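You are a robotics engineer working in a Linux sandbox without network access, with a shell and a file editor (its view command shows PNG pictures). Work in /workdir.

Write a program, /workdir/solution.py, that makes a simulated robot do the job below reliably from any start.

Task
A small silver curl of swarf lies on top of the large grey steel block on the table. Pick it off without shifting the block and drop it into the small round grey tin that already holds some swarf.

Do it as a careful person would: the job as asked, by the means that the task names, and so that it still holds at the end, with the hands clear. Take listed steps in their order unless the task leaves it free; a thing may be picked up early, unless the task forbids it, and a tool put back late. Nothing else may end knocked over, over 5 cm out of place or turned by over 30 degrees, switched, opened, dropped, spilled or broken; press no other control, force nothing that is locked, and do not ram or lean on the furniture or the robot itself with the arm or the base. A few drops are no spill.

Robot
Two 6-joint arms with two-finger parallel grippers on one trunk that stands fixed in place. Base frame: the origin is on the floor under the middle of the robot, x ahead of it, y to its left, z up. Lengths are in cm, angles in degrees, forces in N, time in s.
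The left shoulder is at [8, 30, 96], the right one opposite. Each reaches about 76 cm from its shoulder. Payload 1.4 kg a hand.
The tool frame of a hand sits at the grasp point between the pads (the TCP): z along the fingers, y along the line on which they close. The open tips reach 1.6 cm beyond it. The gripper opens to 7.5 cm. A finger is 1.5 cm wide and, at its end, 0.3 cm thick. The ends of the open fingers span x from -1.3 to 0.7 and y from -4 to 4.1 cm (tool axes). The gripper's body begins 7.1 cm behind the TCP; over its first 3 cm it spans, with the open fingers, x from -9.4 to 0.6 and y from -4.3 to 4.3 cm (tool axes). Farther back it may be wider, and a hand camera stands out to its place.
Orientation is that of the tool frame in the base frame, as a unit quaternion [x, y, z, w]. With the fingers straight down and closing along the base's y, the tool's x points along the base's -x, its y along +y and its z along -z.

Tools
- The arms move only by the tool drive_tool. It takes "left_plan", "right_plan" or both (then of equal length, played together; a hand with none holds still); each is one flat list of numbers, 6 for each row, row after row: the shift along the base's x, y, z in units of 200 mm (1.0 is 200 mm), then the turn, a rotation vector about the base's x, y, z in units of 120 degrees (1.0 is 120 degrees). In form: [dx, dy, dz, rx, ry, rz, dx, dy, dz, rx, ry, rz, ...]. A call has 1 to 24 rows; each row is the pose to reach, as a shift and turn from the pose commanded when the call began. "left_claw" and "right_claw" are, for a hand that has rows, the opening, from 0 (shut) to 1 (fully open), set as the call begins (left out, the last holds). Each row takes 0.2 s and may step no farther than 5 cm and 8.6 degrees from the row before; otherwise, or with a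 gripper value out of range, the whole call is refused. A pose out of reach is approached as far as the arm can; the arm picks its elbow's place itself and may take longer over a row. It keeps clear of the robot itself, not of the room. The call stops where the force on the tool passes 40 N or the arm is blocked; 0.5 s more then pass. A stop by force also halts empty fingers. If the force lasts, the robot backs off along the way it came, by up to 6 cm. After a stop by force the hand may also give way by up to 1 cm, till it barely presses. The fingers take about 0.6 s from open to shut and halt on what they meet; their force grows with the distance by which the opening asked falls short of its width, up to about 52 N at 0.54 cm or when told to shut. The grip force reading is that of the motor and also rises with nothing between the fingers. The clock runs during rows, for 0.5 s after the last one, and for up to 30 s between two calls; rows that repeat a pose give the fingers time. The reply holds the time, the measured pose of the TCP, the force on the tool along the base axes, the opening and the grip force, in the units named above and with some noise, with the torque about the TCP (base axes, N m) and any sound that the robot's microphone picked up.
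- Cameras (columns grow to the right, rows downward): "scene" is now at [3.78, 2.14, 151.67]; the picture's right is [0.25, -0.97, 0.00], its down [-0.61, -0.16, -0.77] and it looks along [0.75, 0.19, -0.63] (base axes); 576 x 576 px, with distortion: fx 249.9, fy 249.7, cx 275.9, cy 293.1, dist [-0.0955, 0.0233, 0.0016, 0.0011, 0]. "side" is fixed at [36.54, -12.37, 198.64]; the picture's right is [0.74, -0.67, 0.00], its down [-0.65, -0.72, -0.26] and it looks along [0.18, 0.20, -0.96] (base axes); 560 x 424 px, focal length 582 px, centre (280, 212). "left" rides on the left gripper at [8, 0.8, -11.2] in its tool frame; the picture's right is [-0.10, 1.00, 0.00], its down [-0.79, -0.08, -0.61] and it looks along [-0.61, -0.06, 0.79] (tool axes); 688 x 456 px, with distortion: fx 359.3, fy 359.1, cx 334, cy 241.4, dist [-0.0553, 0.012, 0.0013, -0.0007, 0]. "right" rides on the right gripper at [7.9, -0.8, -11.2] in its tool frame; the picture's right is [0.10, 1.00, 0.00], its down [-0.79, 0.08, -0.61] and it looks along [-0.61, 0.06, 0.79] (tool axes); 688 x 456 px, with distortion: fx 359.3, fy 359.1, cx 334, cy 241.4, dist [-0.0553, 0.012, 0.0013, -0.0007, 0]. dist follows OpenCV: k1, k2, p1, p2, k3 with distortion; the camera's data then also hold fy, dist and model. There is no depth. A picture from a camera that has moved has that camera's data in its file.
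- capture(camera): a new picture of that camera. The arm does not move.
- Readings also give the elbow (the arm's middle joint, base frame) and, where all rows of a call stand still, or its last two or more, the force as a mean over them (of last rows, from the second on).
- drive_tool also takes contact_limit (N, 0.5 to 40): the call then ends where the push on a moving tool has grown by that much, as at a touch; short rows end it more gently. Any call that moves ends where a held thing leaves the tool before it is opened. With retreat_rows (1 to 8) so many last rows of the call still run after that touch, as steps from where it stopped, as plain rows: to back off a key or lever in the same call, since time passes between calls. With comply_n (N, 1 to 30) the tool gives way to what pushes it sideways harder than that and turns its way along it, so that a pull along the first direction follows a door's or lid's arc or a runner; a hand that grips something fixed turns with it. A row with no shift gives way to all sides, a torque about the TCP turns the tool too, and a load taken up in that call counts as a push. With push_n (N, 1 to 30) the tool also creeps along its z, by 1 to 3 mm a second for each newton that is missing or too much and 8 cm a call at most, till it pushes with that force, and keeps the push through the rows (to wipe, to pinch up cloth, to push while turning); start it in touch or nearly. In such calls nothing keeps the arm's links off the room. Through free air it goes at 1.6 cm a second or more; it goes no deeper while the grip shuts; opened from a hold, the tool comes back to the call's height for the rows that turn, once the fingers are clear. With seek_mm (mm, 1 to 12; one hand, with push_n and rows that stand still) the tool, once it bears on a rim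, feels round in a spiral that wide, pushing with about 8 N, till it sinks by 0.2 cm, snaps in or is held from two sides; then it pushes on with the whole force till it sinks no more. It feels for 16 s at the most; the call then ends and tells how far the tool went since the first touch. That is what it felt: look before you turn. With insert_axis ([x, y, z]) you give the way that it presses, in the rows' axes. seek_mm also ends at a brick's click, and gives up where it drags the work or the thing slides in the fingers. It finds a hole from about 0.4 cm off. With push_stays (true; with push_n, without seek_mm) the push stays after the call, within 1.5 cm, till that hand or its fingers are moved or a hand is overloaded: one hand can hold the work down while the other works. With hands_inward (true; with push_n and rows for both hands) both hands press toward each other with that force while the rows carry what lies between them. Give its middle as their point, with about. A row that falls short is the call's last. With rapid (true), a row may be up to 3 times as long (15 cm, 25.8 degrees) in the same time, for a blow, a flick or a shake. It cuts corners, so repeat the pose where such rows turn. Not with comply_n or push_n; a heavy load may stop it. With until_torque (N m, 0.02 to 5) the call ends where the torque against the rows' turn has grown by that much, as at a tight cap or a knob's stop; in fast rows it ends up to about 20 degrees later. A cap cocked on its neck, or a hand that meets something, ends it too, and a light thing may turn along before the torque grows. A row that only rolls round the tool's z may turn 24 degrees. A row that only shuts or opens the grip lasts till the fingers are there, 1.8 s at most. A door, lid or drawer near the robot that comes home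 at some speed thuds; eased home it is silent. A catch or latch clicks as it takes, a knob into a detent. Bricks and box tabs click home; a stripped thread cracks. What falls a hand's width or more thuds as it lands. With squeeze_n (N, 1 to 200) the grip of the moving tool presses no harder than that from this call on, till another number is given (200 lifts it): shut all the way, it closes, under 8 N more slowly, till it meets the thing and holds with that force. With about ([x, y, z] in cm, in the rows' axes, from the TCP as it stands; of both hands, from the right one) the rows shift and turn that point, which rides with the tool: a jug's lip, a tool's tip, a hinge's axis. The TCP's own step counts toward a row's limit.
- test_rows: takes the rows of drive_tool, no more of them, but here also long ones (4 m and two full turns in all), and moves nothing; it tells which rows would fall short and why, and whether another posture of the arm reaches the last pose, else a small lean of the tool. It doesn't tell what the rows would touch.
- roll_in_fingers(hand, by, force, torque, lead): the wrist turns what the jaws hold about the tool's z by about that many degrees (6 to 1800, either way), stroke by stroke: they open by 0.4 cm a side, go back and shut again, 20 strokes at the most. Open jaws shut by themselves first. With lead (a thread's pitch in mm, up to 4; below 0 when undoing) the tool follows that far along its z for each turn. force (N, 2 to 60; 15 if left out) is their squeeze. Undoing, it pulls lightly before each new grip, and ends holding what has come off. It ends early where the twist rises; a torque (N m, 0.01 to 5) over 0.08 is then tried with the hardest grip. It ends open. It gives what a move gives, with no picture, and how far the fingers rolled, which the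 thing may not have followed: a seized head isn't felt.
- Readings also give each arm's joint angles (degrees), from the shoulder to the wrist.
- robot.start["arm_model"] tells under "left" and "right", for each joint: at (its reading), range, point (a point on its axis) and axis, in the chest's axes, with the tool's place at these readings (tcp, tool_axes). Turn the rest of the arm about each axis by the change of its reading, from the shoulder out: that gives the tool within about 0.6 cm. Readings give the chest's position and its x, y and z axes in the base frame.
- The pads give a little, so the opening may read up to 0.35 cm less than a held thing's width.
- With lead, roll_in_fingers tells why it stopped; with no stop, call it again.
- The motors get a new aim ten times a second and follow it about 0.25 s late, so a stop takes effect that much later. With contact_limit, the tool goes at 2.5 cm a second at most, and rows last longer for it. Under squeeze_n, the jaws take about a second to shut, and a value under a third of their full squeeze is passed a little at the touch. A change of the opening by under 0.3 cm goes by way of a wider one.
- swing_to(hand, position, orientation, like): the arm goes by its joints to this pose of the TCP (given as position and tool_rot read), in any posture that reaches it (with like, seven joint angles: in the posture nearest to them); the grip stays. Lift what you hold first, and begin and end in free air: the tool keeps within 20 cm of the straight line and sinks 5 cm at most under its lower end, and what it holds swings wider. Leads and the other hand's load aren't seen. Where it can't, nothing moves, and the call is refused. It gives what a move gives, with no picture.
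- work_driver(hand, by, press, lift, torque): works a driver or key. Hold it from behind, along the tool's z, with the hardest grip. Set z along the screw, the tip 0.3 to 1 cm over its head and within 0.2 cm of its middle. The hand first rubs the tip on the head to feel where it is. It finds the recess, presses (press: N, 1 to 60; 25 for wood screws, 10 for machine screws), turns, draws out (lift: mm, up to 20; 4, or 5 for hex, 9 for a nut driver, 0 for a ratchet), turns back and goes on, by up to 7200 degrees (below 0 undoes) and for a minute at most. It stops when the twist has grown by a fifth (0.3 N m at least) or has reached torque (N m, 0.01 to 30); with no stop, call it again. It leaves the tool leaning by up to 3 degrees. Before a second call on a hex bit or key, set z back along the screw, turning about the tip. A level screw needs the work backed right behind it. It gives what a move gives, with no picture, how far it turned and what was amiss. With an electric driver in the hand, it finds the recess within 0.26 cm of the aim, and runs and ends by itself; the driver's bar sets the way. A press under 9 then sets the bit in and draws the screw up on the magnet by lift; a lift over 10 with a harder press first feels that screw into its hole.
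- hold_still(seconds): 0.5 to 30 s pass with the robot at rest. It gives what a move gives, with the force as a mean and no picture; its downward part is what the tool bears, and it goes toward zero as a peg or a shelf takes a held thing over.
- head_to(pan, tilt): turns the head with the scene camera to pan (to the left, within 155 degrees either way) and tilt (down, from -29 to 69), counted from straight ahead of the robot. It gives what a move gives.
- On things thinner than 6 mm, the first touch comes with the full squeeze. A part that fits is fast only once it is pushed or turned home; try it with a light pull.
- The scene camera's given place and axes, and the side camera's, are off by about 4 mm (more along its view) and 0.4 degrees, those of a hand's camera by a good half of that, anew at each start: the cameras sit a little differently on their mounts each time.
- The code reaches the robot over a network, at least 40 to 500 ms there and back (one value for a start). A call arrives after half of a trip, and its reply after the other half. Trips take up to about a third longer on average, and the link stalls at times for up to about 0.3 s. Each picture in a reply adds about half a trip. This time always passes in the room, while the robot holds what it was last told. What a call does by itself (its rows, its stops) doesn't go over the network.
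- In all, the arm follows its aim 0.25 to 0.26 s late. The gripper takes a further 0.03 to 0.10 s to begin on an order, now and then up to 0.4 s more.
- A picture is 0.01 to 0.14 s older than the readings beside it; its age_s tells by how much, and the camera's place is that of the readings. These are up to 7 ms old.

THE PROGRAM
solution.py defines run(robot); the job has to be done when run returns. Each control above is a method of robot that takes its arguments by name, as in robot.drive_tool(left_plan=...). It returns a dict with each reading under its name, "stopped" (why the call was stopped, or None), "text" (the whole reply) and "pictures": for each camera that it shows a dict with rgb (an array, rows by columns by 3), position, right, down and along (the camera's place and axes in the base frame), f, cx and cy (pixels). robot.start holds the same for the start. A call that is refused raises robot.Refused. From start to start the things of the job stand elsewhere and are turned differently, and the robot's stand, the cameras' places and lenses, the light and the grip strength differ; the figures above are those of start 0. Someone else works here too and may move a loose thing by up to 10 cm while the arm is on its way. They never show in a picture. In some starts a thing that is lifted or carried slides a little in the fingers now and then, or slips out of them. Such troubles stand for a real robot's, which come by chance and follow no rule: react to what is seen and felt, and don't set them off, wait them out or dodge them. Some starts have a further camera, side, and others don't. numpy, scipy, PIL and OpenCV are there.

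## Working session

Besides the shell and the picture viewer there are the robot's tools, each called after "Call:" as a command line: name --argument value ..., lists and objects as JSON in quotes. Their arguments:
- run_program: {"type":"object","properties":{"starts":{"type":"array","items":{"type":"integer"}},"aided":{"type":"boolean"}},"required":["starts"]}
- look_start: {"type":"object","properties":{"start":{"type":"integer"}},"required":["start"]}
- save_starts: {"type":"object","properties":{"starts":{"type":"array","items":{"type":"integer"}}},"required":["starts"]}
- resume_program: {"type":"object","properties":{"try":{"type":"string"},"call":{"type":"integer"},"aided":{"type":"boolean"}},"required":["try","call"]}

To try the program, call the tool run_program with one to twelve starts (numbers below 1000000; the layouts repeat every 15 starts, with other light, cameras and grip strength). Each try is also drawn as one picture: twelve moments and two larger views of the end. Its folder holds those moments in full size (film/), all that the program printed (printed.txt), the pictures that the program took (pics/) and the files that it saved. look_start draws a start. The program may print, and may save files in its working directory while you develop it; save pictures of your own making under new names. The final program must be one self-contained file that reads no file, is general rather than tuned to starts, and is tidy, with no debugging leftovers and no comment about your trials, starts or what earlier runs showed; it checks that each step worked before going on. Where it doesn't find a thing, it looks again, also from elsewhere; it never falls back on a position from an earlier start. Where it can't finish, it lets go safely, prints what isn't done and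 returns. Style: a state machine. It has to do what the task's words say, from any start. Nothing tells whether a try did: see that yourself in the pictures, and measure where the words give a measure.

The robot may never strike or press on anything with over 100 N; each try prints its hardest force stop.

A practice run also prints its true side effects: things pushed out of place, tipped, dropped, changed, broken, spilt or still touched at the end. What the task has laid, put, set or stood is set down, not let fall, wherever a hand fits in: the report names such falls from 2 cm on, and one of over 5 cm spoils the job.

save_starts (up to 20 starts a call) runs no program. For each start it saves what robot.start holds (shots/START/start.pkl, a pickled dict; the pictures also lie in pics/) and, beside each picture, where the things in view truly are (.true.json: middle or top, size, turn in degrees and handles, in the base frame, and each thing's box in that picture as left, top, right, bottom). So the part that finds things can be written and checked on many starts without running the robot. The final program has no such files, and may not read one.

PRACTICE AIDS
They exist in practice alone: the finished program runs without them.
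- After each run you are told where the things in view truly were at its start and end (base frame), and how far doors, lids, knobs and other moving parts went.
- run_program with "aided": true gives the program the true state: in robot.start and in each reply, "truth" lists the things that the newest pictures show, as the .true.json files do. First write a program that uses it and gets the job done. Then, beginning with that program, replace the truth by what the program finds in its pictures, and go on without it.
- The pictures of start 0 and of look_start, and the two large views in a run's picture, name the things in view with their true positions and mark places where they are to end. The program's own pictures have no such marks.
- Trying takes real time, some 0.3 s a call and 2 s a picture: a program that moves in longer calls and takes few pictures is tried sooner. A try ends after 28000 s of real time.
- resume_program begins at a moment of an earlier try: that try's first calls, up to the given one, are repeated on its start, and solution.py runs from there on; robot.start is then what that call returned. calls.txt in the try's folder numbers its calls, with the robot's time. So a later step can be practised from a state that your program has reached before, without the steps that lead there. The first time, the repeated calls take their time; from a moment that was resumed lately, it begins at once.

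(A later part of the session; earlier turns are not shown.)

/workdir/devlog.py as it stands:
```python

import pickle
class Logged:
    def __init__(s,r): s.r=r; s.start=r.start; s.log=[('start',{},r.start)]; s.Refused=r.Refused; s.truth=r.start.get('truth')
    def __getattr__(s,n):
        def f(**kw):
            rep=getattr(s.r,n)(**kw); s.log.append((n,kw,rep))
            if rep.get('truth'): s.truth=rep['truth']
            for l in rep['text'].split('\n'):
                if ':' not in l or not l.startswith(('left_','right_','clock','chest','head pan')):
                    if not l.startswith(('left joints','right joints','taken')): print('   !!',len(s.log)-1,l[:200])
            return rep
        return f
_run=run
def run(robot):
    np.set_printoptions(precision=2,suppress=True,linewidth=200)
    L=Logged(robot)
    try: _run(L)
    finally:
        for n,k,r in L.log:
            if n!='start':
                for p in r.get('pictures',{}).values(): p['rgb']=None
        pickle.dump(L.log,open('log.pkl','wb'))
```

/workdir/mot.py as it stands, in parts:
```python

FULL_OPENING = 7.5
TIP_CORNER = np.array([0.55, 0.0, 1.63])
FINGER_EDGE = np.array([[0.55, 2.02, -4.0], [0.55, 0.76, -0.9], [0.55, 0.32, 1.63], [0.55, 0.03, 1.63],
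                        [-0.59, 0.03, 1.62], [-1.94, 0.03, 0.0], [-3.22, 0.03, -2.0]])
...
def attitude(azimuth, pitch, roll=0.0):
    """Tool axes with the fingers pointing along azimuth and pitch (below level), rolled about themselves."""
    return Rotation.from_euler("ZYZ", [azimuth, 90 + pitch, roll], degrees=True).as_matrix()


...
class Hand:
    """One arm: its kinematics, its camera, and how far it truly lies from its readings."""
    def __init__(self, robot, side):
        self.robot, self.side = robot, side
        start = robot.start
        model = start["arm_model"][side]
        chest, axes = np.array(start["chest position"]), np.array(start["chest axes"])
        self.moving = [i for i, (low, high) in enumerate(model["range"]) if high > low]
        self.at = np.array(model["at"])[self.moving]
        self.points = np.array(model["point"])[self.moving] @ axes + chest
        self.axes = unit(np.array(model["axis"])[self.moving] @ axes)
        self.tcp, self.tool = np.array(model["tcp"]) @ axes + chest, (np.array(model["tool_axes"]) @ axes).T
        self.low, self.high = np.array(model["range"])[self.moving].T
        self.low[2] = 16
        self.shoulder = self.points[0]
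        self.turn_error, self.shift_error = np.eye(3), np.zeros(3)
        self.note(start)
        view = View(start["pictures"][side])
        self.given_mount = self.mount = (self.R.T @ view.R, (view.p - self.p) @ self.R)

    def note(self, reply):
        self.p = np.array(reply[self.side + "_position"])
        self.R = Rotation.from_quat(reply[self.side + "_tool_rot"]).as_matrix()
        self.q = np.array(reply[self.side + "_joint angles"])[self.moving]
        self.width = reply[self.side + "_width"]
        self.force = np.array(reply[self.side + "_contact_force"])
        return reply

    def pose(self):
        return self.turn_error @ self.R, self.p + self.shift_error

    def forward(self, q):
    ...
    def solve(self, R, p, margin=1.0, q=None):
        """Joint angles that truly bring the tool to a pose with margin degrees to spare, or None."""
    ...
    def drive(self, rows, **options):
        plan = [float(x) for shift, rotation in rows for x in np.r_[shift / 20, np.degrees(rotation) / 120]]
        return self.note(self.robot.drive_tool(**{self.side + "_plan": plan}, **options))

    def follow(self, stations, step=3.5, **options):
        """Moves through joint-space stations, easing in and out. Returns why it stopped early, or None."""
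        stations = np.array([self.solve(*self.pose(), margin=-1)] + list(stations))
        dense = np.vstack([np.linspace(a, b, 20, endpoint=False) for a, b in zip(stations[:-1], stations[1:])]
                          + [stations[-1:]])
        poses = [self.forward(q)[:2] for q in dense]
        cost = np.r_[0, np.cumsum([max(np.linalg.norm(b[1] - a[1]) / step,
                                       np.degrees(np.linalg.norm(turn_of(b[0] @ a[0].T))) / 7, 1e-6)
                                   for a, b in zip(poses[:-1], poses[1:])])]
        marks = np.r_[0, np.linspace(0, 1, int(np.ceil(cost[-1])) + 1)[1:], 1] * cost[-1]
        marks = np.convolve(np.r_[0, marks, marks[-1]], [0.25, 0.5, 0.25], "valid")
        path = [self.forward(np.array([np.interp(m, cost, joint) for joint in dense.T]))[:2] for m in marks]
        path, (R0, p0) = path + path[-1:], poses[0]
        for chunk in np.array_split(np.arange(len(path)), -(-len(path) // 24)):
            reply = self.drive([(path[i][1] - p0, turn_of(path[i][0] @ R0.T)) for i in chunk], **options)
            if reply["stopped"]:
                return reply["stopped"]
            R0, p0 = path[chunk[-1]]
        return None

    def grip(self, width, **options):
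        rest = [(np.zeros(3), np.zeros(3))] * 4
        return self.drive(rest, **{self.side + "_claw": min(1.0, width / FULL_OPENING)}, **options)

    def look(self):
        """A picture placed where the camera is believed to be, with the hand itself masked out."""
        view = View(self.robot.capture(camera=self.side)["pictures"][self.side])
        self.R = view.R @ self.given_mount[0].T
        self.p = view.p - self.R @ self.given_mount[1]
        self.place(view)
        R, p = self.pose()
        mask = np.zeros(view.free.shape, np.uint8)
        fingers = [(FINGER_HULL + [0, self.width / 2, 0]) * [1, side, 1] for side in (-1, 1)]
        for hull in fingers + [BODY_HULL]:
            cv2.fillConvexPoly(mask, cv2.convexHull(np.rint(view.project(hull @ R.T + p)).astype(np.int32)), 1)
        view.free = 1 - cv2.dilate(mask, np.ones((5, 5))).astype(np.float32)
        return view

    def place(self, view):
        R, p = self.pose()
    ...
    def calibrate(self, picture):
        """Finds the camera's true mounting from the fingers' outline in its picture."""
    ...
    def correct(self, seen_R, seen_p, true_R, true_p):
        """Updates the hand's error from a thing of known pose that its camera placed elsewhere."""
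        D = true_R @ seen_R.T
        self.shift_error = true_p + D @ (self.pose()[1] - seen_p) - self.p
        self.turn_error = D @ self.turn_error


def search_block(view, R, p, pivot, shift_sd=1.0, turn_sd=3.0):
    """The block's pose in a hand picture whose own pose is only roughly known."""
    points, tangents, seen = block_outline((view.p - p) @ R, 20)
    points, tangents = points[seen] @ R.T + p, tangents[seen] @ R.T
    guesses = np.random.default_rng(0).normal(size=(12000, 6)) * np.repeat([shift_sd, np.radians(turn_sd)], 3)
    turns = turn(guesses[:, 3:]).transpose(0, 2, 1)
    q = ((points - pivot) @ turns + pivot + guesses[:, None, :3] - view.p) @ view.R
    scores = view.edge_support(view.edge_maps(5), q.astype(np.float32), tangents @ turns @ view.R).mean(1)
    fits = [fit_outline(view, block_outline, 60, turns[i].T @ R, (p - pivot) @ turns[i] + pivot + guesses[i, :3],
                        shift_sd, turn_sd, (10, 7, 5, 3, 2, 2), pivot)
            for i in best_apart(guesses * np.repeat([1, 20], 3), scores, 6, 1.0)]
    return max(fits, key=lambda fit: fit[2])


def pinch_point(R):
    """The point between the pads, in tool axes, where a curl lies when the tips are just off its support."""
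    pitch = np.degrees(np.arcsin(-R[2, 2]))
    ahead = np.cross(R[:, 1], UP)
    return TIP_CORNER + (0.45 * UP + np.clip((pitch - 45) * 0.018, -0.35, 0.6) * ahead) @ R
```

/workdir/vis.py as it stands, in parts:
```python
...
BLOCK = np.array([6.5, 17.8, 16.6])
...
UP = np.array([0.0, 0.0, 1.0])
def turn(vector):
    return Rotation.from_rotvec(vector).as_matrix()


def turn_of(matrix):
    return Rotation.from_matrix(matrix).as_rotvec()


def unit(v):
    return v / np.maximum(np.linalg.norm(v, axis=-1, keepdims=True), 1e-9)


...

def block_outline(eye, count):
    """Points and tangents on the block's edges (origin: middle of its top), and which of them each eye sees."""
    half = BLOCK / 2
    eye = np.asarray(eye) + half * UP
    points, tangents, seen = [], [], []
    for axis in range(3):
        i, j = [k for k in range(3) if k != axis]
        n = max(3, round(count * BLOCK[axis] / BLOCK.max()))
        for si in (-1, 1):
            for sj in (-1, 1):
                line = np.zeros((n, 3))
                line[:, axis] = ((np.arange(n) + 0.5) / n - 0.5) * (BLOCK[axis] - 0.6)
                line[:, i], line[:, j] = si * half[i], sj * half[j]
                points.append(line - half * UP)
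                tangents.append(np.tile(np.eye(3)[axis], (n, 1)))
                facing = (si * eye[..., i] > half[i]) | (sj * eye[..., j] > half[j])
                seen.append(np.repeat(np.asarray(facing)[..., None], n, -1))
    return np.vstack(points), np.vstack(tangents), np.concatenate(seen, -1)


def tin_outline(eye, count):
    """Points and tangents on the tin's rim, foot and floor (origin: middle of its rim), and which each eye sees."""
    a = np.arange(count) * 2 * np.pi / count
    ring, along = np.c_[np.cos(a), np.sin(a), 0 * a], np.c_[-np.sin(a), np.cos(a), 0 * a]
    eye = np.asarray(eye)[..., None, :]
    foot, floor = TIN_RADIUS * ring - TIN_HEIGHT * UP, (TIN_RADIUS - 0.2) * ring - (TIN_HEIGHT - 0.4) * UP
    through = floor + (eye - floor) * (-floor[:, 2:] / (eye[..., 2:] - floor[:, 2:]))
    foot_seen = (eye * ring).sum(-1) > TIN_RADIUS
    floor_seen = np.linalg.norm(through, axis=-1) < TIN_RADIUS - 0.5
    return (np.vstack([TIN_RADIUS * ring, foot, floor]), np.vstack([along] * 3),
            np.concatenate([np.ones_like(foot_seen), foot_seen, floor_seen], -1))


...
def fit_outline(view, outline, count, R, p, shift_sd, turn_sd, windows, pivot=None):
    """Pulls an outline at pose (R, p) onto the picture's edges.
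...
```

Call:
run_program --starts '[0]' --aided true

```text
start 0: the program ran to its end; ended at 60 s after 55 calls; force stops 0; side effects: none; picture: runs/005_start0/film.png
truly, at the start (base frame, cm): swarf curl middle [64.5, 9.0, 107.1], turned -90.0 degrees; swarf tin middle [56.4, -4.9, 92.5], turned -163.0 degrees; swarf curl middle [56.7, -6.9, 90.9], turned -153.0 degrees; swarf curl middle [56.6, -5.6, 90.9], turned -159.0 degrees; swarf curl middle [55.9, -4.4, 90.9], turned -166.0 degrees; swarf curl middle [55.8, -3.0, 90.9], turned -172.0 degrees; paint brush middle [68.0, -41.0, 90.8], turned -82.0 degrees; large grey steel block middle [66.2, 15.0, 98.3], turned -90.0 degrees
truly, at the end (base frame, cm): swarf curl middle [64.5, 9.0, 107.1], turned -90.0 degrees; swarf tin middle [56.4, -4.9, 92.5], turned -163.0 degrees; large grey steel block middle [66.2, 15.0, 98.3], turned -90.0 degrees; swarf curl middle [55.8, -3.0, 90.9], turned -172.0 degrees; swarf curl middle [55.9, -4.4, 90.9], turned -166.0 degrees; swarf curl middle [56.6, -5.6, 90.9], turned -159.0 degrees; swarf curl middle [56.7, -6.9, 90.9], turned -153.0 degrees; red T-handle vice wrench middle [76.1, -10.1, 91.2], turned -85.0 degrees; paint brush middle [68.0, -41.0, 90.8], turned -82.0 degrees; front vice jaw middle [101.0, 16.4, 99.6], slid to 0.04 (shut -1.2, open 2.2); red plate lock lever middle [98.1, 2.4, 92.3], turned to 0.0 degrees (shut 0.0, open 60.0)
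truly, parts that move: front vice jaw slides from -12 (shut) to 22 (open) mm: 0.4 at the start, 0.4 to 0.4 on the way, 0.4 at the end; red plate lock lever turns from 0 (shut) to 60 (open) degrees: 0 at the start, 0 to 0 on the way, 0 at the end; brass vice spindle turns from -3960 (shut) to 2160 (open) degrees: -65 at the start, -65 to -65 on the way, -65 at the end
 -1.28] cmd-p [ 0.02  0.4  -0.12] cmd-q [-0.48 -0.01 -0.17  0.7  -0.58 -0.22] [-5.3  2.9 -3.4]
   p [ 1.15 -0.48 -1.38] cmd-p [ 0.05  0.48 -0.02] cmd-q [-0.58  0.09 -0.57  0.98 -0.67 -0.27] [-6.5  2.6 -2.9]
   p [ 1.25 -0.48 -1.37] cmd-p [ 0.15  0.48 -0.03] cmd-q [-0.63  0.41 -1.09  1.16 -0.71 -0.29] [-6.3  3.4 -3.8]
step [-0.2, 0, 0]
   p [ 1.25 -0.48 -1.35] cmd-p [-0.05  0.48 -0.05] cmd-q [-0.54 -0.31  0.16  0.64 -0.69 -0.35] [-0.8  0.5 -0.1]
   p [ 1.2  -0.49 -1.87] cmd-p [-0.2   0.49  0.47] cmd-q [-0.49 -1.13  0.87  0.02 -0.67 -0.25] [ 2.9 -1.6  2.5]
   p [ 1.11 -0.46 -2.73] cmd-p [-0.31  0.46  1.33] cmd-q [-0.36 -1.65  0.5  -0.15 -0.44 -0.31] [ 6.2 -2.3  1.9]
   p [ 0.93 -0.45 -2.73] cmd-p [-0.33  0.45  1.33] cmd-q [-0.37 -1.75  0.66 -0.23 -0.54 -0.26] [ 5.8 -2.   2.9]
   p [ 0.73 -0.38 -2.68] cmd-p [-0.33  0.38  1.28] cmd-q [-0.3  -1.68  0.65 -0.27 -0.47 -0.23] [ 6.6 -3.2  2.9]
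   p [ 0.57 -0.42 -2.65] cmd-p [-0.37  0.42  1.25] cmd-q [-0.26 -2.    1.36 -0.79 -0.25 -0.23] [ 6.6 -3.   4.1]
   p [ 0.39 -0.38 -2.73] cmd-p [-0.39  0.38  1.33] cmd-q [-0.19 -1.87  0.93 -0.46 -0.13 -0.1 ] [ 3.8 -2.4  1.6]
step [0, 0.2, 0]
   p [ 0.36 -0.27 -2.6 ] cmd-p [-0.36  0.47  1.2 ] cmd-q [-0.33 -1.88  1.13 -0.52 -0.35 -0.2 ] [ 8.1 -3.9  2.8]
   p [ 0.23 -0.09 -2.69] cmd-p [-0.23  0.49  1.29] cmd-q [-0.46 -1.48  0.28 -0.11 -0.57 -0.2 ] [ 2.6 -0.7  0.7]
   p [ 0.26  0.03 -2.61] cmd-p [-0.26  0.57  1.21] cmd-q [-0.55 -1.78  0.95 -0.51 -0.71 -0.34] [ 5.4 -3.8  3.1]
   p [ 0.24  0.19 -2.56] cmd-p [-0.24  0.61  1.16] cmd-q [-0.62 -1.84  1.16 -0.68 -0.83 -0.47] [ 6.1 -2.8  1.8]
   p [ 0.2   0.35 -2.59] cmd-p [-0.2   0.65  1.19] cmd-q [-0.7  -1.76  0.95 -0.59 -0.97 -0.6 ] [ 5.5 -2.8  2.9]
step [0, -0.2, 0]
   p [ 0.19  0.28 -2.55] cmd-p [-0.19  0.52  1.15] cmd-q [-0.51 -1.51  0.65 -0.46 -0.64 -0.47] [ 6.  -3.2  2.5]
   p [ 0.15  0.18 -2.6 ] cmd-p [-0.15  0.42  1.2 ] cmd-q [-0.43 -1.11 -0.2   0.1  -0.58 -0.4 ] [-0.4  1.  -1.9]
   p [ 0.13  0.04 -2.03] cmd-p [-0.13  0.36  0.63] cmd-q [-0.31 -0.87  0.34 -0.09 -0.28 -0.31] [-2.7  2.4 -3.1]
   p [ 0.11 -0.01 -2.  ] cmd-p [-0.11  0.21  0.6 ] cmd-q [-0.17 -0.51 -0.24  0.26 -0.17 -0.2 ] [-2.   1.8 -1.4]
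   p [ 0.06 -0.19 -1.39] cmd-p [-0.06  0.19 -0.01] cmd-q [-0.15 -0.24  0.27  0.13 -0.08 -0.06] [-5.5  4.  -3.8]
   p [ 0.09 -0.35 -1.41] cmd-p [-0.09  0.15  0.01] cmd-q [-0.06 -0.19  0.13  0.26  0.1  -0.07] [-6.6  4.1 -4. ]
   p [ 0.04 -0.56 -1.39] cmd-p [-0.04  0.16 -0.01] cmd-q [-0.11  0.02 -0.24  0.51  0.04 -0.05] [-6.7  3.9 -4.1]
```

```bash
cd /workdir; head -36 runs/005_start0/printed.txt | cut -c1-140
```

```text
step [0, 0, -0.2]
   p [ 0.06 -0.08  0.07] cmd-p [-0.06  0.08 -0.27] cmd-q [-0.04 -0.47  1.29 -0.62  0.03  0.  ] [0.9 1.1 1.6]
   p [ 0.14 -0.16 -0.51] cmd-p [-0.14  0.16  0.11] cmd-q [-0.08 -0.66  0.9  -0.33  0.01  0.03] [ 1.3 -0.3  3. ]
   p [ 0.23 -0.21 -1.09] cmd-p [-0.23  0.21  0.49] cmd-q [-0.11 -1.16  1.17 -0.59 -0.13 -0.06] [ 3.3 -1.5  2.6]
   p [ 0.28 -0.24 -1.33] cmd-p [-0.28  0.24  0.53] cmd-q [-0.06 -1.43  1.64 -0.91  0.1  -0.05] [ 2.8 -1.4  2. ]
   p [ 0.36 -0.3  -1.89] cmd-p [-0.36  0.3   0.89] cmd-q [-0.08 -1.66  1.37 -0.71  0.1  -0.02] [ 4.3 -1.4  2. ]
   p [ 0.38 -0.28 -2.3 ] cmd-p [-0.38  0.28  1.1 ] cmd-q [-0.1  -1.75  1.15 -0.62 -0.08  0.01] [ 6.2 -1.8  3.1]
   p [ 0.41 -0.31 -2.76] cmd-p [-0.41  0.31  1.36] cmd-q [-0.09 -1.9   0.98 -0.57 -0.02 -0.1 ] [ 6.2 -2.6  3. ]
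   p [ 0.44 -0.36 -2.92] cmd-p [-0.44  0.36  1.32] cmd-q [-0.13 -2.11  1.42 -0.8  -0.06 -0.12] [ 5.7 -2.7  2.7]
   p [ 0.34 -0.31 -2.94] cmd-p [-0.34  0.31  1.14] cmd-q [-0.12 -1.59  0.77 -0.39 -0.   -0.06] [ 5.5 -1.5  2.6]
step [0, 0, 0.2]
   p [ 0.32 -0.31 -2.94] cmd-p [-0.32  0.31  1.34] cmd-q [-0.13 -1.32 -0.13  0.24 -0.01 -0.06] [ 0.1  1.2 -3.2]
   p [ 0.34 -0.32 -2.27] cmd-p [-0.34  0.32  0.87] cmd-q [-0.13 -1.15  0.23  0.36  0.01 -0.02] [-1.2  1.6 -1.6]
   p [ 0.28 -0.26 -2.19] cmd-p [-0.28  0.26  0.99] cmd-q [-0.11 -0.99 -0.18  0.42 -0.04 -0.03] [-2.3  1.6 -3. ]
   p [ 0.23 -0.27 -1.86] cmd-p [-0.23  0.27  0.86] cmd-q [-0.15 -0.65 -0.64  0.81 -0.09 -0.1 ] [-2.9  1.5 -2.9]
   p [ 0.17 -0.26 -1.03] cmd-p [-0.17  0.26  0.23] cmd-q [-0.17 -0.39 -0.05  0.6  -0.09 -0.06] [-3.8  2.6 -2.4]
   p [ 0.08 -0.23 -0.76] cmd-p [-0.08  0.23  0.16] cmd-q [-0.19 -0.15 -0.28  0.58 -0.11 -0.07] [-4.9  3.4 -3.5]
   p [ 0.03 -0.18 -0.48] cmd-p [-0.03  0.18  0.08] cmd-q [-0.14  0.24 -0.87  0.98  0.   -0.04] [-4.8  3.9 -3.2]
   p [ 0.01 -0.2  -0.19] cmd-p [-0.01  0.2  -0.01] cmd-q [-0.18  0.28 -0.8   0.97 -0.06 -0.02] [-5.7  3.4 -3.6]
   p [ 0.   -0.17  0.04] cmd-p [ 0.    0.17 -0.04] cmd-q [-0.16  0.33 -0.82  0.94 -0.03 -0.  ] [-7.5  4.4 -4. ]
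   p [ 0.09 -0.21  0.25] cmd-p [-0.09  0.21 -0.05] cmd-q [-0.15 -0.04 -0.19  0.68 -0.03  0.  ] [-5.8  3.7 -4.8]
step [0, 0, -0.2]
   p [ 0.09 -0.25 -0.21] cmd-p [-0.09  0.25  0.21] cmd-q [-0.21 -0.53  0.45 -0.06 -0.18 -0.14] [ 2.6 -0.3  1.4]
   p [ 0.14 -0.25 -0.6 ] cmd-p [-0.14  0.25  0.4 ] cmd-q [-0.21 -0.95  0.96 -0.52 -0.24 -0.07] [ 4.5 -2.2  3.6]
   p [ 0.24 -0.31 -1.46] cmd-p [-0.24  0.31  1.06] cmd-q [-0.15 -1.09  0.03  0.04  0.04 -0.06] [ 5.3 -2.4  3.6]
   p [ 0.22 -0.33 -1.76] cmd-p [-0.22  0.33  1.16] cmd-q [-0.24 -1.24  0.18 -0.19 -0.21 -0.06] [ 6.7 -3.2  2.9]
   p [ 0.3  -0.37 -1.87] cmd-p [-0.3   0.37  1.07] cmd-q [-0.22 -1.64  1.05 -0.65 -0.15 -0.2 ] [ 5.9 -3.   3.2]
   p [ 0.3  -0.36 -2.32] cmd-p [-0.3   0.36  1.32] cmd-q [-0.21 -1.67  0.72 -0.56 -0.13 -0.15] [ 6.  -3.   3.3]
   p [ 0.31 -0.42 -2.46] cmd-p [-0.31  0.42  1.26] cmd-q [-0.27 -1.76  0.93 -0.59 -0.21 -0.15] [ 8.6 -4.2  4. ]
   p [ 0.34 -0.38 -2.64] cmd-p [-0.34  0.38  1.24] cmd-q [-0.22 -1.81  1.06 -0.65 -0.15 -0.12] [ 6.5 -3.   3.1]
step [0.2, 0, 0]
   p [ 0.36 -0.34 -2.67] cmd-p [-0.16  0.34  1.27] cmd-q [-0.27 -1.18 -0.03 -0.21 -0.2  -0.14] [ 0.4  0.3 -0.3]
   p [ 0.45 -0.34 -1.6 ] cmd-p [-0.05  0.34  0.2 ] cmd-q [-0.34 -0.45  0.27  0.12 -0.31 -0.15] [-5.6  2.2 -1.8]
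   p [ 0.55 -0.32 -1.42] cmd-p [0.05 0.32 0.02] cmd-q [-0.38  0.09 -0.45  0.64 -0.37 -0.19] [-5.8  3.  -3.8]
   p [ 0.81 -0.35 -1.32] cmd-p [-0.01  0.35 -0.08] cmd-q [-0.4  -0.17  0.14  0.4  -0.47 -0.26] [-6.7  3.8 -3.4]
   p [ 0.98 -0.4  -1.28] cmd-p [ 0.02  0.4  -0.12] cmd-q [-0.48 -0.01 -0.17  0.7  -0.58 -0.22] [-5.3  2.9 -3.4]
```

```bash
cd /workdir; python3 - <<'E'
s=open('vis.py').read()
a=s.index('def block_outline'); b=s.index('def tin_outline')
s=s[:a]+'''def block_outline(eye, count):
    """Points and tangents on the block's edges (origin: middle of its top), and which of them each eye sees well."""
    half = BLOCK / 2
    eye = np.asarray(eye) + half * UP
    top_open = eye[..., 2] - half[2] > 0.2 * np.linalg.norm(eye[..., :2], axis=-1)
    points, tangents, seen = [], [], []
    for axis in range(3):
        i, j = [k for k in range(3) if k != axis]
        n = max(3, round(count * BLOCK[axis] / BLOCK.max()))
        for si in (-1, 1):
            for sj in (-1, 1):
                line = np.zeros((n, 3))
                line[:, axis] = ((np.arange(n) + 0.5) / n - 0.5) * (BLOCK[axis] - 0.6)
                line[:, i], line[:, j] = si * half[i], sj * half[j]
                points.append(line - half * UP)
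                tangents.append(np.tile(np.eye(3)[axis], (n, 1)))
                if axis == 2:
                    shown = (si * eye[..., i] > half[i]) != (sj * eye[..., j] > half[j])
                else:
                    shown = (si * eye[..., i] > half[i] + 1) | (top_open & (sj > 0))
                seen.append(np.repeat(np.asarray(shown)[..., None], n, -1))
    return np.vstack(points), np.vstack(tangents), np.concatenate(seen, -1)


'''+s[b:]
open('vis.py','w').write(s)
s=open('mot.py').read()
a=s.index('    def follow'); b=s.index('    def grip')
s=s[:a]+'''    def follow(self, stations, step=3.5, **options):
        """Moves through joint-space stations, easing in and out. Returns why it stopped early, or None.

        Each joint is led by the angle that friction makes it trail its command.
        """
        first = self.joints()
        stations = np.array([first] + list(stations))
        dense = np.vstack([np.linspace(a, b, 20, endpoint=False) for a, b in zip(stations[:-1], stations[1:])]
                          + [stations[-1:]])
        poses = [self.forward(q)[:2] for q in dense]
        cost = np.r_[0, np.cumsum([max(np.linalg.norm(b[1] - a[1]) / step,
                                       np.degrees(np.linalg.norm(turn_of(b[0] @ a[0].T))) / 6.5, 1e-6)
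                                   for a, b in zip(poses[:-1], poses[1:])])]
        marks = np.linspace(0, cost[-1], int(np.ceil(cost[-1])) + 1)
        marks = np.convolve(np.r_[0, marks, marks[-1], marks[-1]], [0.25, 0.5, 0.25], "valid")
        aim = first + self.lag
        aims, lag, before = [], self.lag, first
        for mark in marks:
            q = np.array([np.interp(mark, cost, joint) for joint in dense.T])
            lag = lag + np.clip(np.abs(q - before) / 0.3, 0, 0.6) * (DEAD_BAND * np.sign(q - before) - lag)
            aims.append(q + lag)
            before = q
        aims.append(aims[-1])
        stopped = None
        for chunk in np.array_split(np.array(aims), -(-len(aims) // 24)):
            R0, p0 = self.forward(aim)[:2]
            rows = [(p - p0, turn_of(R @ R0.T)) for R, p, _, _ in map(self.forward, chunk)]
            stopped, aim = self.drive(rows, **options)["stopped"], chunk[-1]
            if stopped:
                break
        self.lag = np.zeros(6) if stopped else np.clip(aim - self.joints(), -1.5 * DEAD_BAND, 1.5 * DEAD_BAND)
        return stopped

    def joints(self):
        """The model's joint angles for the pose that is read."""
        q = self.solve(*self.pose(), margin=-1)
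        return self.q if q is None else q

'''+s[b:]
s=s.replace("        self.note(start)\n","        self.lag = np.zeros(6)\n        self.note(start)\n")
s=s.replace("FULL_OPENING = 7.5\n","FULL_OPENING = 7.5\nDEAD_BAND = np.array([0.25, 0.8, 0.5, 0.5, 0.35, 0.25])\n")
s=s.replace("    return max(fits, key=lambda fit: fit[2])\n\n\ndef pinch","    return max(fits, key=lambda fit: fit[2] - 0.01 * (np.degrees(np.linalg.norm(turn_of(fit[0] @ R.T))) / turn_sd) ** 2)\n\n\ndef pinch")
open('mot.py','w').write(s)
E
cat > exp2.py <<'E'

def run(robot):
    H=Hand(robot,'left'); H.calibrate(robot.start['pictures']['left'])
    def truth():
        th=robot.capture(camera='scene')['truth']
        b=[t for t in th if 'block' in t['name']]; c=[t['centre']+[t['yaw']] for t in th if t['name']=='swarf curl' and t['centre'][2]>100]; tin=[t['centre'] for t in th if 'tin' in t['name']]
        return b,c,tin
    b,c,tin=truth(); b=b[0]; pb=np.array(b['centre'])+[0,0,8.3]; Rb=turn(UP*np.radians(b['yaw']+90))
    c=pb+[-1.7,-6,0.55]; tin=np.array(tin[0])+[0,0,2.5]
    def go(R,p,**kw):
        q=H.solve(R,p)
        if q is None: print('UNREACHABLE',p); return
        why=H.follow([q],**kw); R1,p1=H.pose()
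        print('  go',p1-p,np.degrees(turn_of(R1@R.T)).round(1),'F',H.force,'w',H.width,why or ''); return why
    def fix(s,t,wide=False):
        v=H.look()
        f=search_block(v,Rb,pb,H.pose()[1],s,t) if wide else fit_outline(v,block_outline,60,Rb,pb,s,t,(8,5,3,2,2),H.pose()[1])
        if f[2]>0.6: H.correct(f[0],f[1],Rb,pb)
        print('fix',len(robot.log)-1,'%.2f'%f[2],H.shift_error,np.degrees(turn_of(H.turn_error)))
    def survey(t,d):
        az=np.degrees(np.arctan2(t[1]-30,t[0]-6))
        for pitch in range(55,-10,-5):
            R=attitude(az-22,pitch,-90); ray=R@H.mount[0]@unit(np.array([0.52,-0.12,1]))
            p=t-d*ray-R@H.mount[1]
            if H.solve(R,p,8) is not None: break
        print('look',pitch,p,ray); return R,p
    R,p=H.pose()
    H.follow([H.solve(R,p+7*UP) if p[2]<95 else H.q,H.solve(attitude(0,45),np.array([36,28,116.]))],left_claw=4.6/7.5)
    go(*survey(pb,24)); fix(1,3,True)
    for pitch in range(56,10,-2):
        R=attitude(0,pitch); g=c-R@pinch_point(R)
        if H.solve(R,g,12) is not None and H.solve(R,g+[-5,0,4.5],8) is not None and H.solve(R,g+[0,0,3],8) is not None: break
    print('pitch',pitch)
    go(R,g+[-5,0,4.5]); fix(.6,1.2,True)
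    cc=truth()[1]
    if cc and np.linalg.norm(np.array(cc[0][:2])-c[:2])>.3: print('CURL MOVED',cc); c[:2]=cc[0][:2]; g=c-R@pinch_point(R)
    go(R,g+[0,0,2.6]); fix(.2,.4)
    go(R,g+[0,0,1.2],step=1); fix(.2,.4)
    for i in range(4):
        go(R,g-[0,0,.3],step=.6); fix(.2,.4); R1,p1=H.pose(); e=p1+R1@pinch_point(R)-c; print('   miss',e)
        if np.all(np.abs(e[:2])<[.25,.6]) and e[2]<0.12: break
    r=H.grip(0,squeeze_n=15); r=H.grip(0); print('grip',H.width,r['left_grip_force']); fix(.2,.4)
    go(R,g+[-1,0,3],step=1.5); fix(.2,.4)
    b,cc,t=truth()
    if t:
        if np.linalg.norm(np.array(t[0])+[0,0,2.5]-tin)>.3: print('TIN MOVED')
        tin=np.array(t[0])+[0,0,2.5]
    az=np.degrees(np.arctan2(tin[1]-30,tin[0]-6))
    for pitch2 in range(60,10,-2):
        R2=attitude(az,pitch2); g2=tin-R2@pinch_point(R)
        if H.solve(R2,g2+[0,0,5],10) is not None: break
    print('tin pitch',pitch2)
    mid=(g+g2)/2; mid[2]=g[2]+2
    go(attitude(az/2,min(pitch,pitch2)),mid,step=2.5)
    go(R2,g2+[0,0,5],step=2.5); H.look()
    go(R2,g2+[0,0,2],step=2.5); H.look()
    go(R2,g2+[0,0,-1],step=1.5); H.look()
    H.grip(3.4); H.look()
    go(R2,g2+[0,0,8])
    go(*survey(tin,20)); H.look()
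E
cat vis.py mot.py exp2.py devlog.py > solution.py
```

```text
(no output)
```

Call:
run_program --starts '[7,5]' --aided true

```text
start 7: the program ran to its end; ended at 43 s after 30 calls; force stops 0; side effects: none; picture: runs/006_start7/film.png
truly, at the start (base frame, cm): swarf curl middle [67.8, 4.0, 107.1], turned -90.0 degrees; swarf tin middle [54.4, -3.3, 92.5], turned 66.0 degrees; swarf curl middle [53.8, -3.0, 90.9], turned 69.0 degrees; swarf curl middle [52.7, -2.2, 90.9], turned 75.0 degrees; swarf curl middle [56.2, -4.1, 90.9], turned 57.0 degrees; swarf curl middle [55.1, -3.3, 90.9], turned 63.0 degrees; large grey steel block middle [69.5, 10.0, 98.3], turned -90.0 degrees; red T-handle vice wrench middle [79.4, -15.1, 91.2], turned -85.0 degrees
truly, at the end (base frame, cm): swarf curl middle [53.8, -2.9, 92.0], turned -129.0 degrees; swarf tin middle [54.4, -3.3, 92.5], turned 66.0 degrees; swarf curl middle [56.2, -4.1, 90.9], turned 57.0 degrees; swarf curl middle [55.1, -3.3, 90.9], turned 63.0 degrees; swarf curl middle [53.7, -3.0, 90.9], turned 68.0 degrees; swarf curl middle [52.7, -2.2, 90.9], turned 75.0 degrees; large grey steel block middle [69.5, 10.0, 98.3], turned -90.0 degrees; red T-handle vice wrench middle [79.4, -15.1, 91.2], turned -85.0 degrees
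look 15 [ 64.01   9.34 118.69] [ 0.8  -0.01 -0.59]
  go [ 0.05 -0.11  0.02] [ 0.  -0.1 -0.1] F [-6.   1.5 -3. ] w 4.61 
fix 4 0.95 [-0.35  0.67 -0.01] [-0.49  1.03 -1.06]
pitch 16
  go [ 0.03 -0.19 -0.1 ] [-0.3 -0.  -0.2] F [ 2.1 -0.3  1. ] w 4.61 
fix 6 0.96 [ 0.15  0.12 -0.55] [-0.05  0.49  0.51]
  go [-0.07 -0.09 -0.17] [0.3 0.2 0.1] F [-12.5   6.1  -5.8] w 4.61 
fix 9 0.97 [ 0.12  0.04 -0.49] [-0.24  0.51  0.5 ]
  go [ 0.05 -0.12 -0.45] [ 0.6  0.4 -0.4] F [ 8.3 -5.4  2.8] w 4.61 
fix 11 0.99 [ 0.15  0.07 -0.6 ] [-0.57  0.49  0.42]
  go [ 0.18 -0.07  0.26] [-0.1 -0.8  0. ] F [ 7.  -3.6  2.1] w 4.61 
fix 13 0.96 [ 0.17  0.14 -0.59] [-0.68  0.45  0.35]
   miss [0.21 0.02 0.04]
grip 2.32 16.5
fix 16 0.98 [ 0.16  0.14 -0.56] [-0.65  0.36  0.27]
  go [-0.08 -0.18  0.84] [ 0.  -0.7 -0.2] F [ 2.9 -0.9  1.8] w 2.32 
fix 18 1.00 [ 0.21  0.29 -0.5 ] [-0.08  0.36  0.27]
tin pitch 48
  go [-0.07 -0.35 -0.67] [ 0.8  0.4 -0.3] F [ 4.7 -3.2  1.6] w 2.32 
  go [-0.15 -0.47 -0.65] [ 0.6  0.  -0.9] F [ 2.  -0.7  1. ] w 2.32 
  go [-0.13 -0.23 -0.9 ] [ 0.7  0.8 -0.6] F [ 1.2 -1.  -1.7] w 2.32 
  go [ 0.06 -0.1  -0.03] [ 0.2  0.2 -0.2] F [ 4.7 -5.3  1.9] w 2.32 
UNREACHABLE [ 53.89  -2.95 104.01]
look 40 [ 54.35  -6.84 104.36] [ 0.59  0.01 -0.8 ]
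  go [-0.1  -0.14 -0.52] [ 0.4  0.6 -0.6] F [-3.4  1.1 -1.4] w 3.42

start 5: the program ran to its end; ended at 45 s after 30 calls; force stops 0; side effects: none; picture: runs/006_start5/film.png
truly, at the start (base frame, cm): swarf curl middle [47.8, 4.0, 107.1], turned -90.0 degrees; swarf tin middle [42.1, -11.5, 92.5], turned 57.0 degrees; swarf curl middle [41.5, -11.1, 90.9], turned 60.0 degrees; swarf curl middle [43.8, -12.6, 90.9], turned 48.0 degrees; swarf curl middle [42.8, -11.6, 90.9], turned 54.0 degrees; swarf curl middle [40.5, -10.1, 90.9], turned 66.0 degrees; large grey steel block middle [49.5, 10.0, 98.3], turned -90.0 degrees; red T-handle vice wrench middle [59.4, -15.1, 91.2], turned -85.0 degrees; paint brush middle [68.0, -46.0, 90.8], turned -82.0 degrees
truly, at the end (base frame, cm): swarf curl middle [41.6, -10.4, 92.0], turned -142.0 degrees; swarf tin middle [42.1, -11.5, 92.5], turned 57.0 degrees; swarf curl middle [43.8, -12.6, 90.9], turned 48.0 degrees; swarf curl middle [42.8, -11.6, 90.9], turned 54.0 degrees; swarf curl middle [41.5, -11.1, 90.9], turned 60.0 degrees; swarf curl middle [40.5, -10.1, 90.9], turned 66.0 degrees; red T-handle vice wrench middle [59.4, -15.1, 91.2], turned -85.0 degrees; large grey steel block middle [49.5, 10.0, 98.3], turned -90.0 degrees; paint brush middle [68.0, -46.0, 90.8], turned -82.0 degrees
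look 40 [ 47.74   5.79 119.64] [ 0.58  0.11 -0.81]
  go [-0.11  0.01 -0.07] [0.3 0.4 0.1] F [1.4 0.9 2.9] w 4.61 
fix 4 0.94 [-0.27  0.07  0.11] [ 0.17 -0.28  0.06]
pitch 46
  go [-0.33  0.02 -0.19] [ 0.2  0.4 -0. ] F [ 3.3 -1.4  2.5] w 4.61 
fix 6 0.99 [-0.21 -0.13  0.01] [ 0.06  0.4  -0.13]
  go [-0.08 -0.2  -0.09] [-0.1  0.1 -0.1] F [-4.   2.8 -4.2] w 4.61 
fix 9 0.98 [-0.27 -0.29 -0.01] [ 0.11  0.32 -0.26]
  go [-0.14  0.02 -0.12] [ 0.3  0.4 -0.1] F [ 4.1 -5.2  3.6] w 4.61 
fix 11 0.94 [-0.25 -0.3  -0.09] [ 0.16  0.27 -0.26]
  go [-0.05  0.02  0.29] [-0.3 -0.6 -0.3] F [ 4.8 -5.   5.7] w 4.61 
fix 13 0.91 [-0.23 -0.28 -0.11] [ 0.24  0.16 -0.41]
   miss [-0.02  0.02  0.  ]
grip 2.32 14.7
fix 16 0.94 [-0.25 -0.27 -0.09] [ 0.21  0.12 -0.46]
  go [ 0.01 -0.1  -0.36] [ 0.3  0.2 -0.1] F [-6.   6.3 -6.4] w 2.32 
fix 18 0.98 [-0.21 -0.06  0.02] [-0.01  0.39 -0.24]
tin pitch 56
  go [ 0.15 -0.28  0.06] [-0.4 -0.4  0. ] F [-0.3  0.8  1.3] w 2.32 
  go [-0.1  -0.02  0.12] [-0.3  0.1  0.2] F [0.1 0.9 0.6] w 2.32 
  go [ 0.1  -0.18  0.1 ] [-0.1 -0.2 -0.2] F [ 3.4 -4.3  1.1] w 2.32 
  go [ 0.02  0.04 -0.33] [ 0.6  0.3 -0. ] F [ 4.2 -6.7  0.6] w 2.32 
UNREACHABLE [ 41.74 -11.08 104.22]
look 45 [ 41.34 -15.97 104.51] [ 0.55 -0.07 -0.83]
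  go [0.   0.1  0.84] [-0.3 -0.4 -0.6] F [ 1.2 -2.3  0.9] w 3.42
```

```bash
cd /workdir; python3 - <<'E'
s=open('exp2.py').read()
s=s.replace("go(R2,g2+[0,0,8])","go(R2,g2+[0,0,5])")
open('exp2.py','w').write(s)
s=open('devlog.py').read()
s=s.replace("    try: _run(L)\n","    import contextlib\n    try:\n        with open('out.txt','w') as f, contextlib.redirect_stdout(f): _run(L)\n")
open('devlog.py','w').write(s)
E
cat vis.py mot.py exp2.py devlog.py > solution.py
```

```text
(no output)
```

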